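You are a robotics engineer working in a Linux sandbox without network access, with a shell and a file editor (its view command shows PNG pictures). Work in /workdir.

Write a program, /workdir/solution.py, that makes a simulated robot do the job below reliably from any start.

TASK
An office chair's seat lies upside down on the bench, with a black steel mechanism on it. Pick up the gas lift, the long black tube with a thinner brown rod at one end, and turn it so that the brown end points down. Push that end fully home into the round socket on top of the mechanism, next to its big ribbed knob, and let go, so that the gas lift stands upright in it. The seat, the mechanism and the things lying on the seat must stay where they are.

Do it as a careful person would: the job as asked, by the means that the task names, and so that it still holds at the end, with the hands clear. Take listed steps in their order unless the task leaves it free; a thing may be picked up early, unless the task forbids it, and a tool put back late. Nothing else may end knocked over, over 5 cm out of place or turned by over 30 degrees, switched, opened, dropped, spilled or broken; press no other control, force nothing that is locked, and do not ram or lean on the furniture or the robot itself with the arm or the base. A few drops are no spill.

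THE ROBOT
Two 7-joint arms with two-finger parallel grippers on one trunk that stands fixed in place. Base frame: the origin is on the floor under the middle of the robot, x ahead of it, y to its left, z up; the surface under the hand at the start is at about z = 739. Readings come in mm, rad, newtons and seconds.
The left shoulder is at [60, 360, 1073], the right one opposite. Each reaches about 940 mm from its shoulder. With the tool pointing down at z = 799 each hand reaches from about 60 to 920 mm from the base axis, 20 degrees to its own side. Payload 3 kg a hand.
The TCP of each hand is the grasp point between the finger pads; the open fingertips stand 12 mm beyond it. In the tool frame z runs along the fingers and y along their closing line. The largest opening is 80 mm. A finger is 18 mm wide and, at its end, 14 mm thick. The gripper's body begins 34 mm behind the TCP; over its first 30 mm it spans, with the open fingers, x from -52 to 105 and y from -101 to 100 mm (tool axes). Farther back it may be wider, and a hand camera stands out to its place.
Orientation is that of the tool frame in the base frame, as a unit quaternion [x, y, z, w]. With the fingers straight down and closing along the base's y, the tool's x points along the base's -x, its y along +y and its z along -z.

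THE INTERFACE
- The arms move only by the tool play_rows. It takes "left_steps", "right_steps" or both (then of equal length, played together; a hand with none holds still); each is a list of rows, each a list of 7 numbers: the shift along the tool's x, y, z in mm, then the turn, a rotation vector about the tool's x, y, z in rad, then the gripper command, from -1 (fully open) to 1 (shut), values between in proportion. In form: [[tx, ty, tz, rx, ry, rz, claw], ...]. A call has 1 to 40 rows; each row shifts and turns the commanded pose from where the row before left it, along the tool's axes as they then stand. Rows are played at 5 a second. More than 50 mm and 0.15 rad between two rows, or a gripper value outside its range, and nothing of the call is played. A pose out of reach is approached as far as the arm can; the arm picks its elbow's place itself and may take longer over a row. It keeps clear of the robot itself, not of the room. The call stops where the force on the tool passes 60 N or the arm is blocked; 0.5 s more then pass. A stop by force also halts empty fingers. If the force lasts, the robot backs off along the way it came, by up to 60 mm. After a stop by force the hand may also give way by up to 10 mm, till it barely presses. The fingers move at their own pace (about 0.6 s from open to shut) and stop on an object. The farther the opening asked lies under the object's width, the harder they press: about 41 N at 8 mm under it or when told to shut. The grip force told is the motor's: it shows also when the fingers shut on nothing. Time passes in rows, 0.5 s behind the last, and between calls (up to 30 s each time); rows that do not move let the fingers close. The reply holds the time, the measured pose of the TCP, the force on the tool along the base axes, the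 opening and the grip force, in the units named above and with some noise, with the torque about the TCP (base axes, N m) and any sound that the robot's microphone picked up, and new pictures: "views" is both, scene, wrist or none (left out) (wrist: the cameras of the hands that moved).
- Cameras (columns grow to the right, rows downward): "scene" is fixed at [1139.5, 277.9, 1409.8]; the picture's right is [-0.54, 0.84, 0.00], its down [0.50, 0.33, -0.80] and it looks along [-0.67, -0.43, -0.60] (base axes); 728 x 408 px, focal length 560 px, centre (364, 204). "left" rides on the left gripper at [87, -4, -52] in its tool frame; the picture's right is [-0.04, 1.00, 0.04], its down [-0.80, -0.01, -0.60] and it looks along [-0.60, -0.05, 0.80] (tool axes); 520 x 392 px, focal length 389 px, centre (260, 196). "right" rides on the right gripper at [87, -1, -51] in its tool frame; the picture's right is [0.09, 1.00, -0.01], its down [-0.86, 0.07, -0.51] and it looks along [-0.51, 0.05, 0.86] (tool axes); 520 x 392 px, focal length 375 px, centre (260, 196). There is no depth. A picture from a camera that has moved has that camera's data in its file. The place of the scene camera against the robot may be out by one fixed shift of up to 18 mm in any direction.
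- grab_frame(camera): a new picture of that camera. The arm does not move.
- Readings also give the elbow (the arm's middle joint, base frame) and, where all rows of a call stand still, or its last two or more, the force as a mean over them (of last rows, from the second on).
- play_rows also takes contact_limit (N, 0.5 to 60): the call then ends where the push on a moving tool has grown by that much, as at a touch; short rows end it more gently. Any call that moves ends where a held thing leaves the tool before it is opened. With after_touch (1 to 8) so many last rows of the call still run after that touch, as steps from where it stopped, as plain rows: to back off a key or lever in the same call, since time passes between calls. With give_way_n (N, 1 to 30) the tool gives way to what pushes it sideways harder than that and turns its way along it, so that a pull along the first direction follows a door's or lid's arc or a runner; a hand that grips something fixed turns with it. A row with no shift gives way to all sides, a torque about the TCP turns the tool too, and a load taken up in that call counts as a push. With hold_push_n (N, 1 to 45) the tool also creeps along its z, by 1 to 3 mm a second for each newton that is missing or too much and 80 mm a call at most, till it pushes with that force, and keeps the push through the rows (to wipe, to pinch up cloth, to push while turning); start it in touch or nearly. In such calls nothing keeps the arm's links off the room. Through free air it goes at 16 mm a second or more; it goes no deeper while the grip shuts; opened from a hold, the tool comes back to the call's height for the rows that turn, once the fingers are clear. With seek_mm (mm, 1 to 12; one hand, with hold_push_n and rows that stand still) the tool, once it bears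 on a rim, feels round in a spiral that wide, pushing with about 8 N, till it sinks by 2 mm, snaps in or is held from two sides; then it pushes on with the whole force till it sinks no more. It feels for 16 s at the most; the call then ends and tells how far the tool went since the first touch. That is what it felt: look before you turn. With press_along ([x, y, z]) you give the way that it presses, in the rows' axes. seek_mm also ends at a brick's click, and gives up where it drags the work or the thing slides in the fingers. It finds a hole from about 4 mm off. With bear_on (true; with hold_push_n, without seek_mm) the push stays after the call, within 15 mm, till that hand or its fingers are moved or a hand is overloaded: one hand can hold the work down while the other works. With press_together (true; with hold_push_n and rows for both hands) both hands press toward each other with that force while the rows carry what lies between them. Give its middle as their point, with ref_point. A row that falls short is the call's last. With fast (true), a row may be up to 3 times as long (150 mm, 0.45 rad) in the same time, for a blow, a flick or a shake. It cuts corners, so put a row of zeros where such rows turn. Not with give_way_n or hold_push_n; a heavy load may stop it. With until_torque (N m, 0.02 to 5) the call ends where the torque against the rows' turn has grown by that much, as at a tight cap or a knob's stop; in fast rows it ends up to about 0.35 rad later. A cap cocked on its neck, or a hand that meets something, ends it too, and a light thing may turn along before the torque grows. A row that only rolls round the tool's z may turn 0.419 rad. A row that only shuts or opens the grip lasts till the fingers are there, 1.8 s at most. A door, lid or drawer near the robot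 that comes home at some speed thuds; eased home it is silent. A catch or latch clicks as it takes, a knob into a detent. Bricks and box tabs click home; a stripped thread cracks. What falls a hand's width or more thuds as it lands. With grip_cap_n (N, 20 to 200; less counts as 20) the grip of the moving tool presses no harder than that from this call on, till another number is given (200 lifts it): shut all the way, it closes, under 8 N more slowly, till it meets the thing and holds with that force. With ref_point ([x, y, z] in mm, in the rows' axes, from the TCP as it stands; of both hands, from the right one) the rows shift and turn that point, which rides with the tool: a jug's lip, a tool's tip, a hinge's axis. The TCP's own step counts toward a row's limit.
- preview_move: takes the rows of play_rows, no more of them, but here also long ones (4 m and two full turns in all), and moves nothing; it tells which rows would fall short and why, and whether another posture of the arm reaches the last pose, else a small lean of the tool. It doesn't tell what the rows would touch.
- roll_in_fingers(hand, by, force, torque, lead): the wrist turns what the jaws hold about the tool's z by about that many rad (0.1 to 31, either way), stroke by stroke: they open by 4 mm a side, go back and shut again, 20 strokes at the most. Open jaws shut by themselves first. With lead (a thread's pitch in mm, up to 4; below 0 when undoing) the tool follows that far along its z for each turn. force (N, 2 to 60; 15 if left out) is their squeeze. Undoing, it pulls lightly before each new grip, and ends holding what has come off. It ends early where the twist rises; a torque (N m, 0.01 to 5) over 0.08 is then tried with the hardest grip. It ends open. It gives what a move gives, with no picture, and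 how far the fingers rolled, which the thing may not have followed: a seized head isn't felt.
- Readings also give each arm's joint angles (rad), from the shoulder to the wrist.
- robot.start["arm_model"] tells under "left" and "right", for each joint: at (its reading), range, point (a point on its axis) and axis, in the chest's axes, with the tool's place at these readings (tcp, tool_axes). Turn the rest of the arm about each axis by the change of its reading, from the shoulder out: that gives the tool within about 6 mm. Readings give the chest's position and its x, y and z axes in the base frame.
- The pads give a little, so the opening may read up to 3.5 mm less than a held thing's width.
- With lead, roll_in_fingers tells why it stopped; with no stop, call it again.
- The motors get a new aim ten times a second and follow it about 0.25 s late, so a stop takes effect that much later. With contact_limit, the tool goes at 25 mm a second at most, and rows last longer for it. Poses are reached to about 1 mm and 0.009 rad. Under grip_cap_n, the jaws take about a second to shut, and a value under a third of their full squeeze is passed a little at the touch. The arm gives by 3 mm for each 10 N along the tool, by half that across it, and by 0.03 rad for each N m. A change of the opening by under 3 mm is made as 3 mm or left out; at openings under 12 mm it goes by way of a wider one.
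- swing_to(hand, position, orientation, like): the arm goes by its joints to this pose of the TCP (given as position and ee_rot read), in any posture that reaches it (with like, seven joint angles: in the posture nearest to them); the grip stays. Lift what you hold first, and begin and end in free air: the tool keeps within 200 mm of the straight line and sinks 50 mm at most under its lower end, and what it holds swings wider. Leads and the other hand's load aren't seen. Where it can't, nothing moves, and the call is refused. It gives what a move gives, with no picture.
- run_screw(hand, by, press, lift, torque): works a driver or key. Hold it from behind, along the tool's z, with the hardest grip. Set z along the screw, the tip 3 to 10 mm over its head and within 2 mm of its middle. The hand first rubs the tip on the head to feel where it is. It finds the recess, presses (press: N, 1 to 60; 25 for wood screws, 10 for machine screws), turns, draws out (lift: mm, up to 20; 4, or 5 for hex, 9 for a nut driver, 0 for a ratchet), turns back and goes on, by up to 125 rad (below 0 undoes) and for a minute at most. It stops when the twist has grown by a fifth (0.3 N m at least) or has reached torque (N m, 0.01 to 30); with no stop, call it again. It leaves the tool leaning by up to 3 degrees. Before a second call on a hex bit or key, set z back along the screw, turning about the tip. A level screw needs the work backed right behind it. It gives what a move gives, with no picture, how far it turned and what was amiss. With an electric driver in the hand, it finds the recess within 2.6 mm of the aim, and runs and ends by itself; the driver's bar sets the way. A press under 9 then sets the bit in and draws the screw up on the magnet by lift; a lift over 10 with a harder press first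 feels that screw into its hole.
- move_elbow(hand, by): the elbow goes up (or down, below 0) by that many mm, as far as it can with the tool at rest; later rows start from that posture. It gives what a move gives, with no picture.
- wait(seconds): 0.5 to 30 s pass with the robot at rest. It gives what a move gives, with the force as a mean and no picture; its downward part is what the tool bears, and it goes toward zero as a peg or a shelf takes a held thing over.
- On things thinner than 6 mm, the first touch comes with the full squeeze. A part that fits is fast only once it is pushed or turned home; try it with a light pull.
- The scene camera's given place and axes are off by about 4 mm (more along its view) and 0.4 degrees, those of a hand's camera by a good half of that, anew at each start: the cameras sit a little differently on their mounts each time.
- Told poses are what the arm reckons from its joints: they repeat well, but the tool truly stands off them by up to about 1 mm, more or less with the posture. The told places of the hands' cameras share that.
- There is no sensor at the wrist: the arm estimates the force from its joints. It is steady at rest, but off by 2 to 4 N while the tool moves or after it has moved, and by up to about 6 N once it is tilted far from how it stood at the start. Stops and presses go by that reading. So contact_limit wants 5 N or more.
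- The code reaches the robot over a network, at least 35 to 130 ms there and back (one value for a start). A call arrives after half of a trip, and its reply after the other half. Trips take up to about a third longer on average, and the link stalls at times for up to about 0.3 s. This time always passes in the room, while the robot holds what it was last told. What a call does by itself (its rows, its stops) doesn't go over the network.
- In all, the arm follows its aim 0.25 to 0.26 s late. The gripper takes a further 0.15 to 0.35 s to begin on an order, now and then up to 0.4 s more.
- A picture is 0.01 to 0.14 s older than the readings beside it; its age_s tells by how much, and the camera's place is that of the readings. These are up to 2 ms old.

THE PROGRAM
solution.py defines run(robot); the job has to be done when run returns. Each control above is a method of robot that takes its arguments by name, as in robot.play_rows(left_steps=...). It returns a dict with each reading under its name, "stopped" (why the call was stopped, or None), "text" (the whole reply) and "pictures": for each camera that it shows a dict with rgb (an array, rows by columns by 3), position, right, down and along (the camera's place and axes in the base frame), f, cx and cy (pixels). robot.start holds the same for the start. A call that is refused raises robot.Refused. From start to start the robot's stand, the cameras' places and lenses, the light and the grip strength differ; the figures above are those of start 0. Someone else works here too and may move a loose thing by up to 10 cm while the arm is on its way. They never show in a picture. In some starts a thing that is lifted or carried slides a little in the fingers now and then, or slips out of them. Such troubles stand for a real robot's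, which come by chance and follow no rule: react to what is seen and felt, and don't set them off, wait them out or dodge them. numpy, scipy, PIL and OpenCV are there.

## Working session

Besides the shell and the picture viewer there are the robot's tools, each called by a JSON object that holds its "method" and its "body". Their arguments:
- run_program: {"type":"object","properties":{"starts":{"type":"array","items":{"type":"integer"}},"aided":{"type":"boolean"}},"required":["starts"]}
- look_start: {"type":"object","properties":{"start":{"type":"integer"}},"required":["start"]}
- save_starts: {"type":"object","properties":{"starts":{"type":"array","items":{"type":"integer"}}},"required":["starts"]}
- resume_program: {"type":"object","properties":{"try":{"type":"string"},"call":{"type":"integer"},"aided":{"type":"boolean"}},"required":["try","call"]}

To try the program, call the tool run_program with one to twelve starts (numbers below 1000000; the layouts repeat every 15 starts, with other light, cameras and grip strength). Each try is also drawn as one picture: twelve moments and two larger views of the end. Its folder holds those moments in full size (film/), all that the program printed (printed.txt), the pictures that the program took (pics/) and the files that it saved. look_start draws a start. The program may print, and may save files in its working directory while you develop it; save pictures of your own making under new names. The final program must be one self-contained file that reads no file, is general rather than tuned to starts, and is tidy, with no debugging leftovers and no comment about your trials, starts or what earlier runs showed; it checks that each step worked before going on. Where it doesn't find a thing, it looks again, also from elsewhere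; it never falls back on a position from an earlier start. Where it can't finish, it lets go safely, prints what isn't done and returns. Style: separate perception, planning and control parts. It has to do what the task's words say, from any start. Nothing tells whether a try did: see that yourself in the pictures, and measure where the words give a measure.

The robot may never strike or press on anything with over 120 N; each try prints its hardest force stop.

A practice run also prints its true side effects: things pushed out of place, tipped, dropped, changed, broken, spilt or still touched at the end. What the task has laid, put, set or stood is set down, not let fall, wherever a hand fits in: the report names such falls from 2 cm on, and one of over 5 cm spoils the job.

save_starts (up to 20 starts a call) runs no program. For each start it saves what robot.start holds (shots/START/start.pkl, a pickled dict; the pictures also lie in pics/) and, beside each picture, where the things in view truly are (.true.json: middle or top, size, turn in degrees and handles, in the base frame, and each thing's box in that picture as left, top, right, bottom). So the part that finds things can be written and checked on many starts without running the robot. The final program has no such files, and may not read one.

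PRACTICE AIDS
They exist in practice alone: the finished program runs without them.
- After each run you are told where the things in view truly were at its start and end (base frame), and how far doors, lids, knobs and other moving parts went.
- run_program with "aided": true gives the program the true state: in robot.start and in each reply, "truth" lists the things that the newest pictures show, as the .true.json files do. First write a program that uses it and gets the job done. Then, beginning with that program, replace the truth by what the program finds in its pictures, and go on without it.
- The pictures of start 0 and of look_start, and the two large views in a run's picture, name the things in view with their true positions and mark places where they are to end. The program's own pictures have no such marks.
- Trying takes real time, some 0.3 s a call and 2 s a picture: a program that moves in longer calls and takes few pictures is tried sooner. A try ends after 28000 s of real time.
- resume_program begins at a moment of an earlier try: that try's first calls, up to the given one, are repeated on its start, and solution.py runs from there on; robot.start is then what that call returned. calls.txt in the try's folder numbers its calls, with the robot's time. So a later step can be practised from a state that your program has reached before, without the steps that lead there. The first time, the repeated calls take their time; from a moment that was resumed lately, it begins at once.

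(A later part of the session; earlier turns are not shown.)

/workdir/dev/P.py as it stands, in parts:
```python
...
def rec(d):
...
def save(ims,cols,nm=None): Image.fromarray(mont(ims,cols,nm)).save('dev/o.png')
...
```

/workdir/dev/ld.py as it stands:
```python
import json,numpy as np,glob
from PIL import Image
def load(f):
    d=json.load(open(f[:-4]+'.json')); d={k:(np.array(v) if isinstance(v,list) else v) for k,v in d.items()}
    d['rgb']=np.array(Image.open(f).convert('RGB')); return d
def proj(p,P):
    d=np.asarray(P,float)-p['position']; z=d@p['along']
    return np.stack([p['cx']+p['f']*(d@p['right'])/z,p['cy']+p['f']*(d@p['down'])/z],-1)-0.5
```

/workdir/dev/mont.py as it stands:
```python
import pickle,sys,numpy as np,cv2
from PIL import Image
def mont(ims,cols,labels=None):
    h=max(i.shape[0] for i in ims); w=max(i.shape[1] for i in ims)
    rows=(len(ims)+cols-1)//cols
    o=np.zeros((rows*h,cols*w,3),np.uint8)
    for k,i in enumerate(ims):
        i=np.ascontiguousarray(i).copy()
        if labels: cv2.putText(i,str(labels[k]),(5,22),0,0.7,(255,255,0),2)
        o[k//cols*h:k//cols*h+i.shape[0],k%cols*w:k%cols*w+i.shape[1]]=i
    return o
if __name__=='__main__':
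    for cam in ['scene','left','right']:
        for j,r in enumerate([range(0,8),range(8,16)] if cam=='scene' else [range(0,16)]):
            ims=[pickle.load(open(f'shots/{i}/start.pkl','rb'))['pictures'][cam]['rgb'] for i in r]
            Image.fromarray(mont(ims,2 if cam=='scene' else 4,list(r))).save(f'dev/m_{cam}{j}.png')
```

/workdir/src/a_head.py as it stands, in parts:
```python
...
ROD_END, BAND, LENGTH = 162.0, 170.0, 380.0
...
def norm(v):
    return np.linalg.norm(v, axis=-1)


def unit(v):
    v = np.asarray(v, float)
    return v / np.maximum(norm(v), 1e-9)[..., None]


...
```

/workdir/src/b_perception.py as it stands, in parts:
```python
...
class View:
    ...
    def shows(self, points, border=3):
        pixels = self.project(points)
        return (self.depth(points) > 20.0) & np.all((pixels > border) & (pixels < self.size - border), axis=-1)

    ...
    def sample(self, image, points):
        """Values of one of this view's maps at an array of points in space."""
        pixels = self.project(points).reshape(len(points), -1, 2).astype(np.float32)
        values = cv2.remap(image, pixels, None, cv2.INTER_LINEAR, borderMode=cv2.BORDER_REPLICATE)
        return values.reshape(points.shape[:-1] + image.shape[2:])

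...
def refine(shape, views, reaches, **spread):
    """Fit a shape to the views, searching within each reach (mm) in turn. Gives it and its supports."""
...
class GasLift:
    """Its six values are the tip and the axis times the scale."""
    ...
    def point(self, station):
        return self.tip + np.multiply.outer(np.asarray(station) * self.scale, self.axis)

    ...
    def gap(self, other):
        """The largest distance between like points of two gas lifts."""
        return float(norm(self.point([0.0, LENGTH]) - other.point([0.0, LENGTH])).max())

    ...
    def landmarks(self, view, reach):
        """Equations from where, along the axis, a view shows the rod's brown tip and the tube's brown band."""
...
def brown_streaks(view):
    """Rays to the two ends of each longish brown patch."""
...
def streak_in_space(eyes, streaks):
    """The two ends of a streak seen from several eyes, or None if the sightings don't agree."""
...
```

```bash
cd /workdir && dev/S 032_start107 '>>|TROUBLE|preview|swing|thud|snap' 170 | head -90
```

```text
 >> find_gas_lift lift [ 698.64 -480.87 635.06] ax [-2.04 48.98 29.66] k 0.957
 >> find_socket sock [795.29 145.5 802.61] k 0.815
 >> follow_gas_lift None
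!! TROUBLE the gas lift is no longer where it was seen
 >> find_gas_lift lift [ 819.05 -167.53 681.14] ax [-57.12 4.42 0.76] k 0.957
 >> find_socket sock [795.28 145.45 802.83] k 0.806
 >> follow_gas_lift lift [ 819.71 -166.61 681.29] ax [-57.16 3.89 0.7 ] k 0.956
 >> follow_gas_lift lift [ 820.05 -166.64 682.17] ax [-57.19 3.58 0.56] k 0.958
 >> follow_gas_lift lift [ 820.23 -167.85 681.53] ax [-57.15 4.17 0.49] k 0.955
!! TROUBLE the gas lift slipped out of the fingers
 >> find_gas_lift lift [ 697.71 -476.64 637.31] ax [-0.92 48.13 31.09] k 1.007
 >> find_socket sock [795.24 145.62 802.92] k 0.827
 >> follow_gas_lift None
!! TROUBLE the gas lift is no longer where it was seen
 >> find_gas_lift None
 >> find_gas_lift lift [ 695.77 -417.99 676.3 ] ax [ 19.27 -36.55 -39.7 ] k 1.007
 >> find_socket sock [794.53 145.17 802.74] k 0.826
149 preview choose_grip<pick right hand would fall short: row 6, 7, 8, 9 (row 6: the arm is stretched; short by 7.0 mm and 0.017 rad; no clear posture reaches the last po
150 preview choose_grip<pick right hand would fall short: row 7, 8, 9 (row 7: the arm is stretched; short by 65.0 mm and 0.105 rad; no clear posture reaches the last pose
151 preview choose_grip<pick right hand would fall short: row 6, 7, 8, 9 (row 6: the arm is stretched; short by 67.0 mm and 0.105 rad; no clear posture reaches the last p
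152 preview choose_grip<pick right hand would fall short: row 7, 8, 9 (row 7: joint 2 at its end (1 is at the shoulder); short by 23.0 mm and 0.035 rad; no clear posture 
153 t 144.2 choose_grip<pick swing r [ 430. -360.4 1252.9] F [-1.5 0. -1.1] w 67.4 
154 preview choose_grip<pick right hand would fall short: row 6, 7, 8, 9 (row 6: the arm is stretched; short by 48.0 mm and 0.0 rad; no clear posture reaches the last pos
155 t 145.3 choose_grip<pick swing r [ 430.2 -359.9 1252.8] F [ 0.1 0.5 -0.4] w 67.4 
156 preview choose_grip<pick right hand would fall short: row 7, 8, 9 (row 7: the arm is stretched; short by 87.0 mm and 0.0 rad; no clear posture reaches the last pose f
157 t 146.8 choose_grip<pick swing r [ 430.2 -360.3 1252.8] F [-0.1 0.4 -0.7] w 67.4 
158 preview choose_grip<pick right hand would fall short: row 5, 6, 7, 8, 9 (row 5: the arm is stretched; short by 28.0 mm and 0.0 rad; no clear posture reaches the last 
159 t 148.5 choose_grip<pick swing r [ 430. -360.2 1252.7] F [-1.2 0.3 -1.7] w 67.4 
160 preview choose_grip<pick right hand would fall short: row 7, 8, 9 (row 7: joint 2 at its end (1 is at the shoulder); short by 31.0 mm and 0.0 rad; no clear posture re
163 preview choose_grip<pick left hand would fall short: row 6, 7, 8, 9, 10, 11, 12, 13 (row 6: the arm is stretched; short by 63.0 mm and 0.105 rad; no clear posture rea
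164 preview choose_grip<pick left hand would fall short: row 6, 7, 8, 9, 10, 11, 12, 13 (row 6: the arm is stretched; short by 29.0 mm and 0.052 rad; no clear posture rea
165 preview choose_grip<pick left hand would fall short: row 6, 7, 8, 9, 10, 11, 12, 13 (row 6: the arm is stretched; short by 101.0 mm and 0.157 rad; no clear posture re
166 preview choose_grip<pick left hand would fall short: row 6, 7, 8, 9, 10, 11, 12, 13 (row 6: the arm is stretched; short by 67.0 mm and 0.122 rad; no clear posture rea
167 t 155.5 choose_grip<pick swing l [ 429.8 359.7 1252.9] F [-0.7 1.2 -1.1] w 80.0 
168 preview choose_grip<pick left hand would fall short: row 5, 6, 7, 8, 9, 10, 11, 12, 13 (row 5: joint 2, 7 at its end (1 is at the shoulder); short by 95.0 mm and 0.0 
169 t 156.7 choose_grip<pick swing l [ 430. 360.4 1252.8] F [-0.7 1.9 -1.6] w 80.0 
170 preview choose_grip<pick left hand would fall short: row 5, 6, 7, 8, 9, 10, 11, 12, 13 (row 5: joint 2, 7 at its end (1 is at the shoulder); short by 54.0 mm and 0.0 
171 t 158.3 choose_grip<pick swing l [ 429.9 360. 1252.7] F [-1.4 1.5 -1. ] w 80.0 
172 preview choose_grip<pick left hand would fall short: row 4, 5, 6, 7, 8, 9, 10, 11, 12, 13 (row 4: joint 7 at its end (1 is at the shoulder); short by 33.0 mm and 0.0 
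173 t 159.4 choose_grip<pick swing l [ 429.7 359.5 1253.3] F [ 0.2 2.1 -0.9] w 80.0 
174 preview choose_grip<pick left hand would fall short: row 5, 6, 7, 8, 9, 10, 11, 12, 13 (row 5: joint 7 at its end (1 is at the shoulder); short by 100.0 mm and 0.0 ra
!! TROUBLE no hand reaches the gas lift
 >> find_gas_lift lift [ 702.12 -459.01 599. ] ax [-11.74 36.57 42.52] k 0.985
 >> find_socket sock [795.67 145.55 802.58] k 0.824
 >> follow_gas_lift None
!! TROUBLE the gas lift is no longer where it was seen
 >> find_gas_lift lift [ 717.93 -449.47 623.92] ax [-17.22 36.81 40.39] k 0.953
 >> find_socket sock [795.53 145.55 802.62] k 0.822
 >> follow_gas_lift None
!! TROUBLE the gas lift is no longer where it was seen
 >> find_gas_lift None
 >> find_gas_lift lift [ 731.69 -441.57 620.01] ax [-18.97 30.99 44.3 ] k 0.988
 >> find_socket sock [794.3 144.92 803.19] k 0.830
 >> follow_gas_lift None
!! TROUBLE the gas lift is no longer where it was seen
 >> find_gas_lift None
 >> find_gas_lift lift [ 716.96 -395.11 670.41] ax [ -8.51 -50.45 -25.79] k 1.017
 >> find_socket sock [794.74 145.01 803.02] k 0.831
 >> follow_gas_lift None
!! TROUBLE the gas lift is no longer where it was seen
 >> find_gas_lift lift [ 708.84 -454.4 600.94] ax [-15.46 35.84 41.95] k 0.978
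 >> find_socket sock [795.37 145.54 802.8 ] k 0.823
 >> follow_gas_lift None
!! TROUBLE the gas lift is no longer where it was seen
 >> find_gas_lift None
 >> find_gas_lift lift [ 710.54 -426.7 654.76] ax [-25.08 32.26 40.17] k 0.904
 >> find_socket sock [794.52 144.92 803.12] k 0.825
 >> follow_gas_lift None
!! TROUBLE the gas lift is no longer where it was seen
 >> find_gas_lift lift [ 728.47 -476.14 601.26] ax [-15.01 35.25 42.61] k 0.997
 >> find_socket sock [794.83 145.19 803.4 ] k 0.813
 >> follow_gas_lift None
!! TROUBLE the gas lift is no longer where it was seen
 >> find_gas_lift lift [ 819.48 -157. 681.73] ax [-57.17 3.89 0.44] k 0.956
 >> find_socket sock [795.18 145.67 803.06] k 0.811
 >> follow_gas_lift lift [ 819.93 -156.75 681.23] ax [-57.18 3.63 0.53] k 0.955
 >> follow_gas_lift lift [ 820.49 -156.84 681.49] ax [-57.19 3.59 0.47] k 0.955
 >> follow_gas_lift lift [ 820.27 -157.05 681.24] ax [-57.18 3.63 0.38] k 0.954
502 preview insertion_yaw<bring_to_socket right hand would fall short: row 6 (row 6: joint 5 at its end (1 is at the shoulder); short by 35.0 mm and 0.0 rad; no clear pos
505 t 483.4 bring_to_socket r {'contact_limit': 8.0} [ 829.2 -8.7 1070.4] F [-0.3 -2. -3. ] w 47.0 thud stopped in row 27 (right hand): the force on the tool changed by a
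507 preview watch<line_up left hand would fall short: row 7 (row 7: the arm is stretched; short by 11.0 mm and 0.052 rad; no clear posture reaches the last pose from here
 >> locate_held lift [834.52 8.53 769.07] ax [ 0.03 -1.53 57.28] k 0.940
 >> locate_together sock [796.64 146.12 802.87] k 0.895 | lift [834.52 8.53 769.07] ax [ 0.03 -1.53 57.28] k 0.940
 >> locate_held lift [797.57 142.78 830.19] ax [-0.1 1.38 57.28] k 0.940
 >> locate_together sock [796.85 145.65 802.44] k 0.929 | lift [797.57 142.78 830.19] ax [-0.1 1.38 57.28] k 0.940
 >> locate_held lift [796.8 143.82 831.49] ax [-0.13 0.57 57.3 ] k 0.939
 >> locate_together sock [797.04 145.21 802.05] k 0.928 | lift [796.8 143.82 831.49] ax [-0.13 0.57 57.3 ] k 0.939
530 t 522.9 push_home r {'hold_push_n': 25.0} [ 794.2 132.6 1112.9] F [ 6.3 -2.1 24.4] w 43.1 snap 
 >> check_gas_lift lift [798.71 143.95 778.22] ax [-0.76 0.82 57.29] k 0.936
```

```bash
cd /workdir && dev/S 032_start100 '>>|TROUBLE|preview|swing|thud|snap|pass_over' 190 | head -50; echo; dev/S 032_start101 '>>|TROUBLE|preview|swing|thud|snap' 260 | head -40
```

```text
 >> find_gas_lift lift [ 876.86 -182.42 659.28] ax [-56.86 7.1 0.43] k 0.952
 >> find_socket sock [875.99 114.02 774.2 ] k 0.820
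 >> follow_gas_lift lift [ 875.96 -182.55 657.08] ax [-56.87 6.97 0.77] k 0.948
 >> follow_gas_lift lift [ 876.3 -182.28 656.63] ax [-56.88 6.92 0.8 ] k 0.946
 >> follow_gas_lift lift [ 876.37 -182.29 654.5 ] ax [-56.87 6.94 0.93] k 0.942
38 preview insertion_yaw<bring_to_socket right hand would fall short: row 4, 5, 6 (row 4: the arm is stretched; short by 53.0 mm and 0.035 rad; no clear posture reaches the last pose from he
39 preview insertion_yaw<bring_to_socket right hand would fall short: row 4, 5, 6 (row 4: the arm is stretched; short by 37.0 mm and 0.017 rad; no clear posture reaches the last pose from he
40 preview insertion_yaw<bring_to_socket right hand would fall short: row 4, 5, 6 (row 4: the arm is stretched; short by 27.0 mm and 0.0 rad; no clear posture reaches the last pose from here
41 t 52.9 pass_over<bring_to_socket r {'contact_limit': 8.0} [ 599.4 0. 1038.6] F [ -0.6 -3.2 -11.3] w 45.0 
43 t 57.4 pass_over<bring_to_socket l [ 489.7 214.7 1093.7] F [-0.4 4.1 -2.2] w 80.0 
45 t 58.6 pass_over<bring_to_socket l [ 490.2 215.2 1093.4] F [-0.6 4.1 -2.6] w 80.0 
48 t 60.5 pass_over<bring_to_socket l [ 599.7 241.8 1093.5] F [-0.7 3.5 -3.1] w 80.0 
 >> locate_held lift [598.89 41.08 850.9 ] ax [ 0.28 -11.97 56.04] k 0.941
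50 t 62.2 take<pass_over l [ 599.5 241.7 1093.9] F [-0.9 3.3 -3.2] w 80.0 
51 t 63.5 take<pass_over l [ 600.2 186.4 1130.2] F [ 0.4 3.7 -1.4] w 80.0 
 >> follow_gas_lift lift [599.18 38.37 851.3 ] ax [ 0.12 -11.54 56.13] k 0.938
53 t 64.9 take<pass_over l [ 600.3 108.4 1112.2] F [-1. 4.2 -3.4] w 80.0 
 >> follow_gas_lift lift [599.82 38.51 850.86] ax [ 0.03 -11.55 56.12] k 0.938
55 t 66.3 take<pass_over l [ 599.9 55. 1101.1] F [-1.2 3.4 -1.2] w 80.0 
 >> follow_gas_lift lift [599.87 38.51 850.86] ax [ -0.02 -11.55 56.12] k 0.938
57 t 70.0 take<pass_over l {'contact_limit': 8.0} [ 600. -9.9 1087.7] F [-2.3 5. -2.9] w 80.0 
58 t 71.6 take<pass_over l [ 599.3 -10.5 1087.5] F [-4.7 3.9 -1.7] w 45.0 
59 t 73.2 pass_over<bring_to_socket r [ 599.2 -0.1 1039. ] F [-3. -1.2 -0.2] w 64.2 
60 t 75.5 pass_over<bring_to_socket r [ 599.6 -60. 1038.7] F [-0.7 0.4 1.6] w 64.2 
61 t 77.1 pass_over<bring_to_socket r [ 599.6 -230.3 1038.8] F [-1. -0.1 -0.3] w 64.2 
63 t 81.1 pass_over<bring_to_socket r [ 429.6 -359.5 1253.3] F [-1.5 0.9 -1.7] w 64.2 
65 preview bring_to_socket left hand would fall short: row 3 (row 3: the arm is stretched; short by 21.0 mm and 0.035 rad; another posture of the arm reaches the last pose)
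68 preview watch<line_up right hand would fall short: row 8, 9 (row 8: the arm is stretched; short by 19.0 mm and 0.105 rad; no clear posture reaches the last pose from here)
69 preview watch<line_up right hand would fall short: row 9 (row 9: the arm is stretched; short by 11.0 mm and 0.052 rad; no clear posture reaches the last pose from here; it does with the t
 >> find_gas_lift None
!! TROUBLE the gas lift is not to be seen in the hand
79 preview bring_to_socket left hand would fall short: row 2 (row 2: the arm is stretched; short by 9.0 mm and 0.0 rad; another posture of the arm reaches the last pose)
81 preview watch<line_up right hand would fall short: row 7, 8, 9 (row 7: the arm is stretched; short by 13.0 mm and 0.07 rad; no clear posture reaches the last pose from here)
82 preview watch<line_up right hand would fall short: row 8, 9 (row 8: the arm is stretched; short by 6.0 mm and 0.035 rad; no clear posture reaches the last pose from here)
 >> locate_held lift [876.26 108.05 851.22] ax [-0.43 1.56 57.28] k 0.919
 >> locate_together sock [874.24 113.82 773.6 ] k 0.868 | lift [876.26 108.05 851.22] ax [-0.43 1.56 57.28] k 0.919
 >> locate_held lift [874.45 114.77 802.88] ax [-0.11 -0.26 57.3 ] k 0.919
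 >> locate_together sock [874.52 113.76 773.41] k 0.889 | lift [874.45 114.77 802.88] ax [-0.11 -0.26 57.3 ] k 0.919
100 t 137.7 push_home l {'hold_push_n': 25.0} [876.3 113. 983. ] F [-1.1 7.3 25.4] w 45.0 snap 
 >> check_gas_lift lift [878.7 117.55 750.91] ax [-0.52 -0.63 57.29] k 0.916

 >> find_gas_lift lift [826.97 -30.2 672.89] ax [-56.5 -9.56 0.17] k 0.939
 >> find_socket sock [778.51 266.26 787.39] k 0.792
 >> follow_gas_lift lift [824.82 -30.76 669.63] ax [-56.57 -9.08 0.69] k 0.931
 >> follow_gas_lift lift [823.66 -30.3 667.54] ax [-56.49 -9.55 0.75] k 0.926
 >> follow_gas_lift lift [822.56 -29.28 664.61] ax [-56.45 -9.81 0.93] k 0.922
38 preview insertion_yaw<bring_to_socket right hand would fall short: row 4, 5, 6 (row 4: the arm is stretched; short by 64.0 mm and 0.052 rad; no clear posture reaches the last pose from here)
39 preview insertion_yaw<bring_to_socket right hand would fall short: row 4, 5, 6 (row 4: the arm is stretched; short by 49.0 mm and 0.017 rad; no clear posture reaches the last pose from here)
40 preview insertion_yaw<bring_to_socket right hand would fall short: row 4, 5, 6 (row 4: the arm is stretched; short by 37.0 mm and 0.0 rad; no clear posture reaches the last pose from here)
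 >> locate_held lift [601.96 1.02 858.95] ax [-0.05 0.18 57.3 ] k 0.928
 >> follow_gas_lift lift [602.1 1.66 858.55] ax [-0.15 0.04 57.3 ] k 0.928
 >> follow_gas_lift lift [601.75 1.15 859.08] ax [-0.08 0.05 57.3 ] k 0.927
 >> follow_gas_lift lift [599.75 1.76 859.05] ax [ 0.21 0.04 57.3 ] k 0.928
68 preview watch<line_up right hand would fall short: row 5, 6, 7, 8, 9 (row 5: the arm would meet the other arm; short by 14.0 mm and 0.017 rad; no clear posture reaches the last pose from here)
69 preview watch<line_up right hand would fall short: row 6, 7, 8, 9, 10 (row 6: the arm would meet the other arm; short by 16.0 mm and 0.017 rad; another posture of the arm reaches the last pose)
70 preview watch<line_up right hand would fall short: row 6, 7, 8, 9, 10 (row 6: the arm would meet the other arm; short by 71.0 mm and 0.07 rad; another posture of the arm reaches the last pose)
71 preview watch<line_up right hand would fall short: row 5, 6, 7, 8 (row 5: the arm would meet the other arm; short by 34.0 mm and 0.017 rad; no clear posture reaches the last pose from here)
!! TROUBLE the free hand can't get a view of the socket
78 preview watch<line_up right hand would fall short: row 7, 8, 9 (row 7: the arm is stretched; short by 29.0 mm and 0.157 rad; no clear posture reaches the last pose from here)
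79 preview watch<line_up right hand would fall short: row 8, 9 (row 8: the arm is stretched; short by 21.0 mm and 0.105 rad; no clear posture reaches the last pose from here)
80 preview watch<line_up right hand would fall short: row 9 (row 9: the arm is stretched; short by 6.0 mm and 0.035 rad; no clear posture reaches the last pose from here; it does with the tool turned by [0.017, -0.489, -0.175] rad about the base axes)
 >> locate_held lift [772.45 268.66 868.47] ax [ 0.08 0.41 57.3 ] k 0.927
 >> locate_together sock [776.53 265.16 784.85] k 0.848 | lift [772.45 268.66 868.47] ax [ 0.08 0.41 57.3 ] k 0.927
 >> locate_held lift [776.52 263.64 812.4 ] ax [-0.47 0.45 57.3 ] k 0.926
 >> locate_together sock [777.11 265.97 783.31] k 0.872 | lift [776.52 263.64 812.4 ] ax [-0.47 0.45 57.3 ] k 0.926
96 t 119.7 push_home l {'hold_push_n': 25.0} [781.8 267.5 995.7] F [-1.7 0.1 24.5] w 45.4 snap 
 >> check_gas_lift lift [781.46 270.94 760.61] ax [-1.03 -0.8 57.29] k 0.923
```

View /workdir/runs/032_start107/film.png

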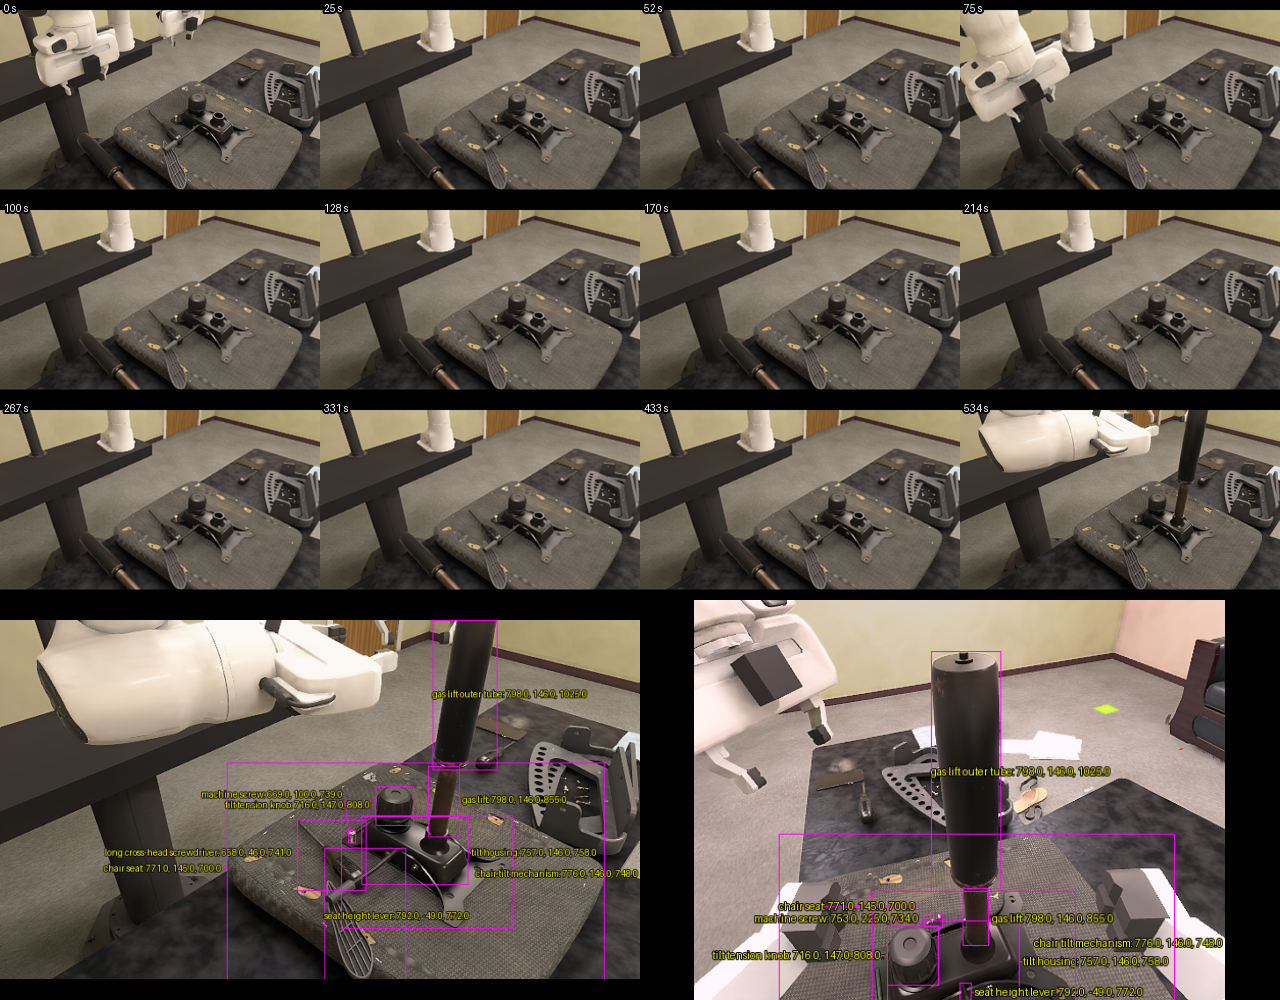

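```bash
cd /workdir && cat dev/P.py; cat dev/ed.py; cat dev/t5.py | head -40; ls dev; cat > dev/m.py <<'EOF'
import sys,pickle,numpy as np,cv2
d=sys.argv[1]; idx=[int(a) for a in sys.argv[2].split(',')]
P,R=pickle.load(open(f'/workdir/runs/{d}/rec.pkl','rb'))
ims=[]
for i in idx:
    im=np.ascontiguousarray(P[i][0]['rgb'][:,:,::-1]).copy(); im=cv2.resize(im,(520,392)); cv2.putText(im,str(i),(5,20),0,0.7,(0,255,0),2); ims.append(im)
while len(ims)%3: ims.append(ims[0]*0)
cv2.imwrite('/workdir/dev/m.png',np.vstack([np.hstack(ims[i:i+3]) for i in range(0,len(ims),3)]))
EOF
python dev/m.py 032_start107 2,3,4,5,6,7
```

```text
import sys,glob; sys.path.insert(0,'dev')
DEBUG=False
exec(compile(open('src/a_head.py').read(),'src/a_head.py','exec')); exec(compile(open('src/b_perception.py').read(),'src/b_perception.py','exec'))
import pickle,time
from ld import load
from mont import mont
from PIL import Image
np.set_printoptions(precision=2,suppress=True,linewidth=220)
def true_lift(T):
    g=np.array(T['gas lift']['centre']); o=np.array(T['gas lift outer tube']['centre']); k=T['gas lift']['size'][2]/180
    a=unit(o-g); return GasLift(g-a*90*k,a,k)
def true_socket(T,k):
    p=np.array(T['tilt housing']['pivot']); return Socket(p+UP*48.8*k,k)
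def outline(s,v):
    t=np.linspace(0,2*np.pi,24,endpoint=False)
    if hasattr(s,'mouth'): return s.mouth+np.c_[np.cos(t),np.sin(t),0*t]*SOCKET_RADIUS*s.scale
    e=across(v.eye-s.tip,s.axis); near=unit(e); side=np.cross(s.axis,near); st=np.arange(0,381,10.); r=s.radius(st); w=r/np.sqrt(1-(r/max(norm(e),40))**2)
    t=np.linspace(-1.2,1.2,7)
    return np.vstack([s.point(st)+np.outer(w,side),s.point(st)-np.outer(w,side)]+[s.point(x)+s.radius(x)*(np.outer(np.cos(t),near)+np.outer(np.sin(t),side)) for x in (0,BAND,LENGTH)])
def draw(pic,*shapes,z=1):
    v=View(pic); im=cv2.resize((255*(pic['rgb']/255.)**0.7).astype(np.uint8),None,fx=z,fy=z,interpolation=cv2.INTER_CUBIC)
    for s,c in zip(shapes,[(255,0,0),(0,255,0),(0,255,255),(255,255,0)]):
        if s is None: continue
        o=outline(s,v)
        for u in v.project(o[v.shows(o)]): cv2.circle(im,tuple(np.round((u+.5)*z-.5).astype(int)),1,c,-1)
    return im
def rec(d):
    pics,R=pickle.load(open(d+'/rec.pkl','rb'))
    def un(x):
        if isinstance(x,tuple):
            if x[0]=='view':
                v=View(pics[x[1]][0]); v.n=x[1]; v.pic=pics[x[1]][0]; T=v.T=pics[x[1]][1]
                try: v.L=true_lift(T); v.S=true_socket(T,v.L.scale)
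                except KeyError: v.L=v.S=None
                return v
            return {'lift':GasLift,'socket':Socket}[x[0]](*x[1:])
        if isinstance(x,list): return [un(y) for y in x]
        return x
    return [(n,un(a),un(r)) for n,a,r in R]
def save(ims,cols,nm=None): Image.fromarray(mont(ims,cols,nm)).save('dev/o.png')
def surveys():
    for f in sorted(glob.glob('runs/010_*/survey.pkl')):
        D=pickle.load(open(f,'rb')); T={t['name']:t for t in D[0][1]}; L=true_lift(T); S=true_socket(T,L.scale)
        yield f[5:-11],[View(p[c]) for p,_ in D[1:] for c in('right','left')],L,S
def sub(p,*pairs):
    p='/workdir/'+p; s=open(p).read()
    for a,b in pairs:
        assert s.count(a)==1,(p,a,s.count(a)); s=s.replace(a,b)
    open(p,'w').write(s)
def between(p,a,b,new):
    p='/workdir/'+p; s=open(p).read(); i=s.index(a); j=s.index(b,i) if b else len(s)
    open(p,'w').write(s[:i]+new+s[j:])
import sys,glob; sys.path.insert(0,'dev')
from P import *
for d in sys.argv[1:]:
    o=[]
    for name,args,res in rec(d):
        if name!='follow_gas_lift': continue
        lift,station,view=args
        free,sup=refine(lift,[view],(16.,8.),station=station,turn=.03,rescale=.01)
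        o.append('%s%.2f/%d/%d'%('' if follow_gas_lift(*args) else 'X',sup[0],norm(free.point(station)-lift.point(station)),len(free.landmarks(view,15.))))
    print(d[5:],*o[:24])
P.py
S
base.py
col.py
e0.py
e1.py
e2.py
e3.py
e4.py
e5.py
e6.py
e7.py
e8.py
e9.py
ed.py
geo.py
ld.py
m_left0.png
m_right0.png
m_scene0.png
m_scene1.png
mont.py
o.png
o1.png
old_perception.py
reach.py
s2.sh
show.py
slip.py
sock.py
sum.sh
t1.py
t2.py
t3.py
t4.py
t5.py
tr.py
v1.py
v2.py
v3.py
v4.py
v5.py
v6.py
wrap.py
x1.py
```

View /workdir/dev/m.png

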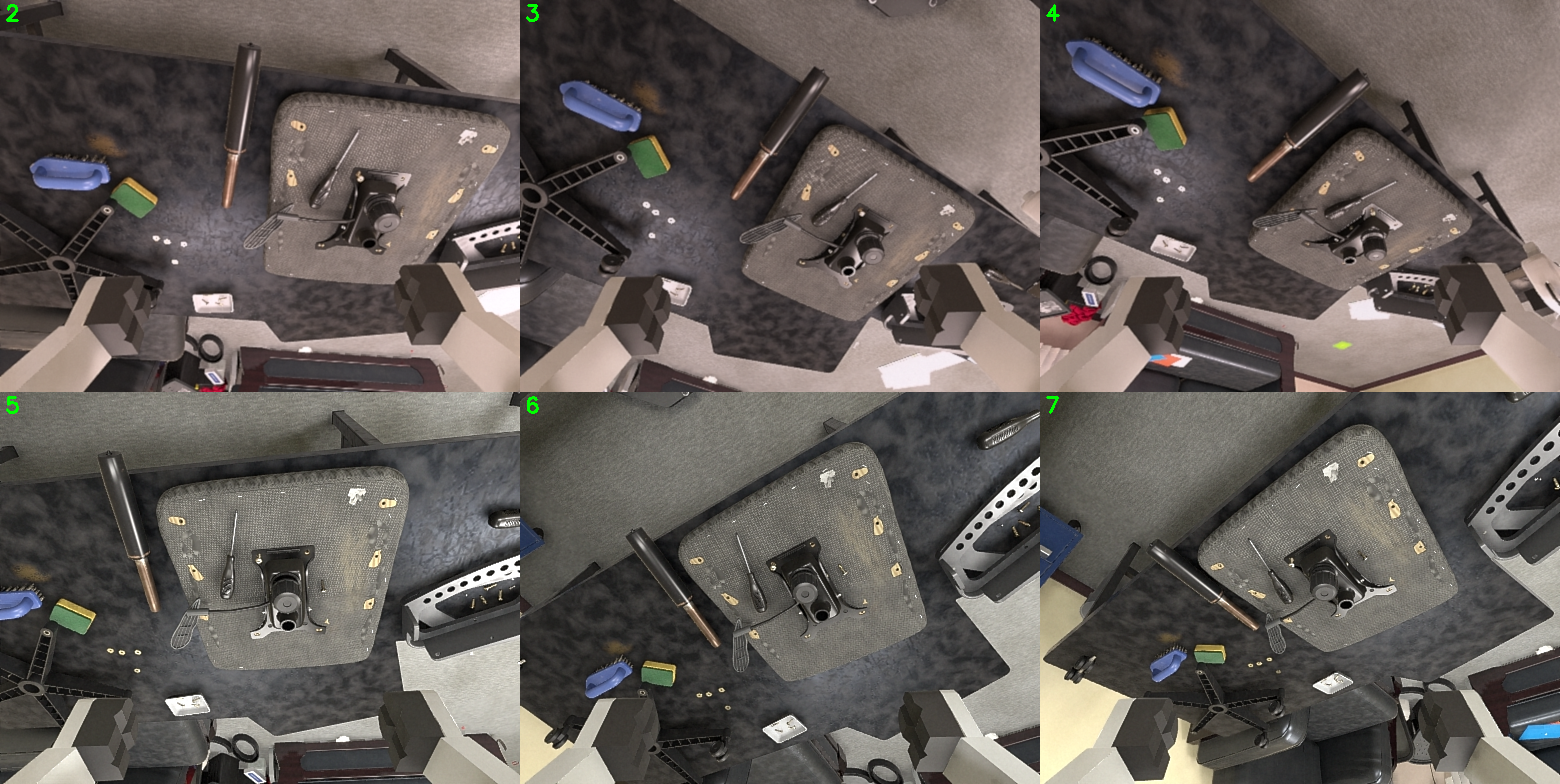

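```bash
cd /workdir && cat > dev/g1.py <<'EOF'
import sys; sys.path.insert(0,'dev')
from P import *
d=sys.argv[1]; k=int(sys.argv[2])
R=[r for r in rec(d) if r[0]=='find_gas_lift']
views=R[k][1][0]
print([len(brown_streaks(v)) for v in views])
guesses=[]
for (first, sa), (second, sb) in combinations([(v, brown_streaks(v)) for v in views], 2):
    if norm(first.eye - second.eye) < 60.0: continue
    for a, b, order in product(sa, sb, (1, -1)):
        ends = streak_in_space([first.eye, second.eye], [a, b[::order]])
        if ends and 60.0 < norm(ends[1] - ends[0]) < 230.0:
            rod = np.linspace(*ends, 12)
            brown = sum(np.mean(view.sample(view.brown, rod) * view.shows(rod)) for view in views)
            guesses += [(brown, GasLift(tip, unit(other - tip)),norm(other-tip)) for tip, other in (ends, ends[::-1])]
print(len(guesses))
tried=[]
for b,g,l in sorted(guesses,key=lambda e:-e[0]):
    if len(tried)<24 and all(g.gap(o)>40 for o in tried):
        tried.append(g); t=time.time()
        lift,s=refine(g,views,(20.,12.,8.))
        print('%.2f len %3d'%(b,l),g.tip.round(),(g.axis*57).round(),'->',lift.tip.round(),'k %.2f'%lift.scale,s,'%.2f'%np.sum(s**4),'%.2fs'%(time.time()-t))
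save([(np.dstack([v.brown]*3)*255).astype(np.uint8) for v in views],3)
EOF
python dev/g1.py runs/032_start107 0
```

```text
[3, 4, 5, 4, 7, 4]
126
5.94 len  72 [ 701. -409.  678.] [ -6. -51. -25.] -> [ 729. -403.  652.] k 0.99 [0.38 0.27 0.3  0.5  0.39 0.45] 0.16 0.15s
5.94 len  72 [ 694. -473.  645.] [ 6. 51. 25.] -> [ 699. -481.  635.] k 0.96 [0.32 0.27 0.27 0.52 0.32 0.5 ] 0.17 0.16s
5.93 len  70 [ 694. -474.  645.] [ 9. 52. 20.] -> [ 688. -474.  646.] k 1.01 [0.29 0.24 0.24 0.36 0.36 0.38] 0.07 0.18s
5.85 len  70 [ 713. -406.  667.] [-21. -52.  -8.] -> [ 730. -404.  650.] k 1.01 [0.34 0.24 0.27 0.46 0.39 0.36] 0.11 0.14s
5.85 len  70 [ 686. -470.  656.] [21. 52.  8.] -> [ 696. -478.  643.] k 0.98 [0.31 0.24 0.25 0.39 0.37 0.48] 0.11 0.17s
5.85 len  82 [ 774. -399.  666.] [36. 44.  3.] -> [ 771. -402.  668.] k 0.98 [0.38 0.34 0.33 0.45 0.4  0.38] 0.13 0.18s
5.85 len  82 [ 826. -335.  670.] [-36. -44.  -3.] -> [ 837. -335.  664.] k 0.98 [0.37 0.31 0.35 0.48 0.46 0.31] 0.15 0.16s
5.83 len  87 [ 828. -333.  669.] [-30. -47.  -8.] -> [ 842. -335.  661.] k 0.98 [0.32 0.3  0.35 0.46 0.38 0.43] 0.13 0.16s
5.83 len  87 [ 781. -406.  657.] [30. 47.  8.] -> [ 777. -409.  660.] k 0.80 [0.4  0.33 0.37 0.54 0.49 0.51] 0.27 0.17s
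5.81 len  78 [ 689. -473.  648.] [17. 52. 16.] -> [ 692. -477.  641.] k 0.98 [0.31 0.25 0.26 0.47 0.46 0.46] 0.16 0.17s
5.81 len  78 [ 712. -402.  671.] [-17. -52. -16.] -> [ 729. -399.  659.] k 0.99 [0.32 0.26 0.3  0.47 0.43 0.41] 0.14 0.14s
5.80 len  70 [ 736. -430.  631.] [-45. -20.  28.] -> [ 733. -418.  641.] k 1.02 [0.34 0.25 0.27 0.48 0.36 0.32] 0.11 0.12s
5.80 len  70 [ 680. -455.  666.] [ 45.  20. -28.] -> [ 669. -459.  671.] k 1.01 [0.4  0.   0.   0.35 0.32 0.33] 0.06 0.19s
5.79 len  86 [ 840. -336.  661.] [-47. -31.  11.] -> [ 836. -334.  666.] k 0.98 [0.34 0.33 0.34 0.45 0.35 0.33] 0.10 0.16s
5.79 len  86 [ 769. -383.  679.] [ 47.  31. -11.] -> [ 764. -400.  675.] k 0.98 [0.38 0.3  0.31 0.45 0.39 0.35] 0.12 0.19s
5.76 len 123 [ 688. -165.  676.] [56.  2.  8.] -> [ 669. -156.  682.] k 1.00 [0.57 0.64 0.6  0.63 0.61 0.58] 0.82 0.18s
5.76 len 123 [ 810. -160.  692.] [-56.  -2.  -8.] -> [ 818. -167.  683.] k 0.94 [0.68 0.75 0.81 0.88 0.83 0.74] 2.35 0.16s
5.75 len 113 [ 688. -403.  694.] [ 17. -37. -41.] -> [ 689. -401.  693.] k 1.00 [0.28 0.21 0.29 0.41 0.   0.12] 0.04 0.16s
5.75 len 113 [ 721. -476.  614.] [-17.  37.  41.] -> [ 720. -461.  619.] k 1.01 [0.41 0.27 0.25 0.42 0.53 0.09] 0.15 0.12s
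5.75 len  82 [ 822. -338.  670.] [-38. -42.   3.] -> [ 835. -336.  661.] k 0.97 [0.36 0.33 0.4  0.48 0.33 0.32] 0.13 0.14s
5.71 len 146 [ 671. -160.  684.] [57. -2. -1.] -> [ 668. -155.  683.] k 0.99 [0.6  0.62 0.6  0.61 0.58 0.56] 0.76 0.17s
5.71 len 146 [ 817. -165.  682.] [-57.   2.   1.] -> [ 819. -168.  681.] k 0.96 [0.73 0.77 0.83 0.89 0.84 0.76] 2.56 0.17s
5.66 len  84 [ 832. -330.  668.] [-43. -37.   6.] -> [ 837. -335.  665.] k 0.97 [0.38 0.31 0.34 0.47 0.36 0.3 ] 0.12 0.15s
5.66 len  84 [ 769. -386.  677.] [43. 37. -6.] -> [ 768. -402.  672.] k 0.98 [0.39 0.31 0.32 0.45 0.38 0.37] 0.12 0.16s
```

```bash
cd /workdir && nproc && ls -d runs/*/rec.pkl | wc -l && cat > dev/g2.py <<'EOF'
import sys,os; sys.path.insert(0,'dev')
os.environ['OMP_NUM_THREADS']='1'
from P import *
cv2.setNumThreads(1)
from multiprocessing import Pool
def likeness(g,views):
    rod,tube=g.point(np.linspace(10,ROD_END-10,12)),g.point(np.linspace(BAND+20,LENGTH-20,12))
    return sum(np.mean(v.sample(v.brown,rod)*v.shows(rod))-np.mean(v.sample(v.brown,tube)*v.shows(tube)) for v in views)
def one(d):
    try: R=[r for r in rec(d) if r[0]=='find_gas_lift' and len(r[1][0])==6]
    except Exception as e: return []
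    out=[]
    for k,(n,(views,),res) in enumerate(R[:2]):
        L=views[-1].L
        guesses=[]
        for (first, sa), (second, sb) in combinations([(v, brown_streaks(v)) for v in views], 2):
            if norm(first.eye - second.eye) < 60.0: continue
            for a, b, order in product(sa, sb, (1, -1)):
                ends = streak_in_space([first.eye, second.eye], [a, b[::order]])
                if ends and 60.0 < norm(ends[1] - ends[0]) < 230.0:
                    guesses += [GasLift(tip, unit(other - tip)) for tip, other in (ends, ends[::-1])]
        guesses.sort(key=lambda g:-likeness(g,views))
        tried=[];fits=[]
        for g in guesses:
            if len(tried)<16 and all(g.gap(o)>40 for o in tried):
                tried.append(g); fits.append(refine(g,views,(20.,12.,8.)))
        if not fits: out.append(f'{d[5:]} {k} nofit'); continue
        if L is None: L=max(fits,key=lambda f:np.sum(f[1]**4))[0]
        good=[i for i,f in enumerate(fits) if f[0].gap(L)<35]
        bad=[i for i in range(len(fits)) if i not in good]
        def desc(ix):
            if not ix: return '-'
            i=max(ix,key=lambda i:np.sum(fits[i][1]**4)); l,s=fits[i]
            return 'first %d best %d %s lm %d gap %d'%(ix[0],i,np.sort(s)[::-1][:4],sum(len(l.landmarks(v,15.)) for v,x in zip(views,s) if x>.5),l.gap(L))
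        out.append(f'{d[5:]} {k} n{len(guesses)} G {desc(good)} | B {desc(bad)}')
    return out
if __name__=='__main__':
    seen={}
    for f in sorted(glob.glob('runs/*/rec.pkl')): seen[f.split('/')[1][4:]]=f[:-8]
    with Pool(4) as p:
        for o in p.imap(one,sorted(seen.values())):
            for l in o: print(l)
EOF
time python dev/g2.py
```

```text
2
42
021_start3 0 n68 G first 1 best 1 [0.89 0.87 0.84 0.82] lm 12 gap 9 | B first 0 best 0 [0.71 0.65 0.59 0.58] lm 6 gap 665
021_start3 1 n54 G first 0 best 2 [0.91 0.91 0.91 0.89] lm 11 gap 28 | B first 1 best 1 [0.71 0.68 0.67 0.66] lm 3 gap 611
021_start4 0 n124 G first 1 best 1 [0.83 0.82 0.77 0.75] lm 12 gap 8 | B first 0 best 0 [0.62 0.61 0.59 0.58] lm 5 gap 560
021_start5 0 n70 G first 0 best 2 [0.96 0.94 0.93 0.93] lm 12 gap 15 | B first 1 best 1 [0.64 0.61 0.6  0.59] lm 6 gap 604
021_start5 1 n64 G first 0 best 0 [0.93 0.9  0.88 0.86] lm 10 gap 28 | B first 1 best 1 [0.7  0.67 0.65 0.63] lm 3 gap 613
021_start6 0 n94 G first 1 best 1 [0.98 0.93 0.92 0.9 ] lm 12 gap 6 | B first 0 best 2 [0.94 0.85 0.76 0.61] lm 7 gap 36
021_start6 1 n76 G - | B first 0 best 2 [0.99 0.96 0.89 0.79] lm 9 gap 351
021_start7 0 n128 G first 1 best 1 [0.96 0.96 0.95 0.82] lm 11 gap 7 | B first 0 best 0 [0.7  0.68 0.66 0.65] lm 6 gap 619
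027_start1 0 n128 G first 1 best 1 [0.86 0.81 0.79 0.79] lm 12 gap 5 | B first 0 best 0 [0.63 0.61 0.58 0.56] lm 6 gap 570
027_start10 0 n116 G first 2 best 3 [0.86 0.86 0.83 0.71] lm 12 gap 12 | B first 0 best 1 [0.68 0.62 0.61 0.58] lm 6 gap 565
027_start10 1 n100 G first 2 best 2 [0.88 0.81 0.79 0.78] lm 12 gap 14 | B first 0 best 0 [0.64 0.61 0.6  0.59] lm 6 gap 561
027_start11 0 n116 G first 1 best 1 [0.98 0.97 0.96 0.87] lm 12 gap 8 | B first 0 best 2 [0.84 0.75 0.73 0.56] lm 4 gap 48
027_start14 0 n106 G first 1 best 2 [0.91 0.87 0.86 0.81] lm 12 gap 9 | B first 0 best 4 [0.91 0.78 0.71 0.5 ] lm 7 gap 50
027_start14 1 n102 G - | B first 0 best 0 [0.9  0.88 0.85 0.78] lm 12 gap 38
027_start8 0 n102 G first 0 best 4 [0.96 0.95 0.91 0.89] lm 10 gap 14 | B first 1 best 3 [0.93 0.86 0.61 0.6 ] lm 7 gap 35
030_start13 0 n88 G first 0 best 8 [0.84 0.77 0.75 0.75] lm 10 gap 0 | B first 1 best 15 [0.75 0.73 0.69 0.56] lm 10 gap 50
030_start13 1 n68 G first 1 best 1 [0.86 0.75 0.74 0.68] lm 12 gap 9 | B first 0 best 0 [0.71 0.65 0.64 0.58] lm 5 gap 590
031_start0 0 n50 G first 0 best 0 [0.97 0.93 0.93 0.92] lm 9 gap 9 | B first 1 best 1 [0.67 0.59 0.58 0.58] lm 4 gap 615
031_start0 1 n48 G - | B first 0 best 0 [0.95 0.93 0.93 0.89] lm 8 gap 41
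031_start12 0 n90 G first 2 best 3 [0.91 0.87 0.8  0.79] lm 12 gap 5 | B first 0 best 14 [0.87 0.83 0.79 0.57] lm 8 gap 36
031_start2 0 n138 G first 1 best 1 [0.86 0.83 0.82 0.76] lm 12 gap 17 | B first 0 best 0 [0.66 0.61 0.59 0.57] lm 6 gap 558
031_start2 1 n120 G first 2 best 2 [0.86 0.81 0.8  0.78] lm 12 gap 14 | B first 0 best 1 [0.64 0.63 0.6  0.57] lm 6 gap 543
031_start9 0 n88 G first 0 best 0 [0.95 0.93 0.93 0.92] lm 10 gap 7 | B first 1 best 1 [0.65 0.65 0.63 0.6 ] lm 6 gap 616
031_start9 1 n66 G first 0 best 2 [0.95 0.94 0.94 0.92] lm 12 gap 9 | B first 1 best 1 [0.7  0.66 0.64 0.61] lm 6 gap 610
032_start100 0 n110 G first 1 best 1 [0.86 0.84 0.81 0.75] lm 12 gap 0 | B first 0 best 0 [0.63 0.62 0.62 0.6 ] lm 6 gap 574
032_start101 0 n90 G first 3 best 4 [0.81 0.8  0.71 0.66] lm 12 gap 0 | B first 0 best 0 [0.6  0.57 0.54 0.52] lm 4 gap 551
032_start102 0 n118 G first 2 best 3 [0.89 0.83 0.81 0.73] lm 12 gap 0 | B first 0 best 0 [0.61 0.61 0.6  0.58] lm 6 gap 609
032_start103 0 n80 G first 1 best 1 [0.93 0.9  0.84 0.76] lm 12 gap 0 | B first 0 best 2 [0.67 0.66 0.65 0.6 ] lm 6 gap 629
032_start103 1 n72 G first 1 best 1 [0.92 0.92 0.81 0.74] lm 12 gap 0 | B first 0 best 3 [0.63 0.63 0.63 0.62] lm 6 gap 613
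032_start104 0 n98 G first 0 best 0 [0.97 0.96 0.93 0.92] lm 10 gap 0 | B first 1 best 3 [0.8  0.65 0.62 0.44] lm 3 gap 632
032_start105 0 n54 G first 0 best 2 [0.94 0.92 0.92 0.84] lm 10 gap 0 | B first 1 best 1 [0.65 0.63 0.6  0.57] lm 5 gap 603
032_start105 1 n62 G first 0 best 2 [0.94 0.92 0.92 0.91] lm 12 gap 0 | B first 1 best 3 [0.68 0.67 0.67 0.62] lm 6 gap 604
032_start106 0 n132 G first 2 best 2 [0.86 0.81 0.79 0.79] lm 12 gap 0 | B first 0 best 4 [0.75 0.69 0.57 0.45] lm 6 gap 64
032_start107 0 n126 G first 1 best 1 [0.89 0.84 0.83 0.76] lm 12 gap 0 | B first 0 best 0 [0.66 0.62 0.61 0.6 ] lm 6 gap 580
032_start107 1 n122 G first 1 best 1 [0.89 0.84 0.81 0.78] lm 12 gap 0 | B first 0 best 15 [0.78 0.75 0.49 0.41] lm 4 gap 74
real	1m6.761s
user	2m0.274s
sys	0m4.324s
```

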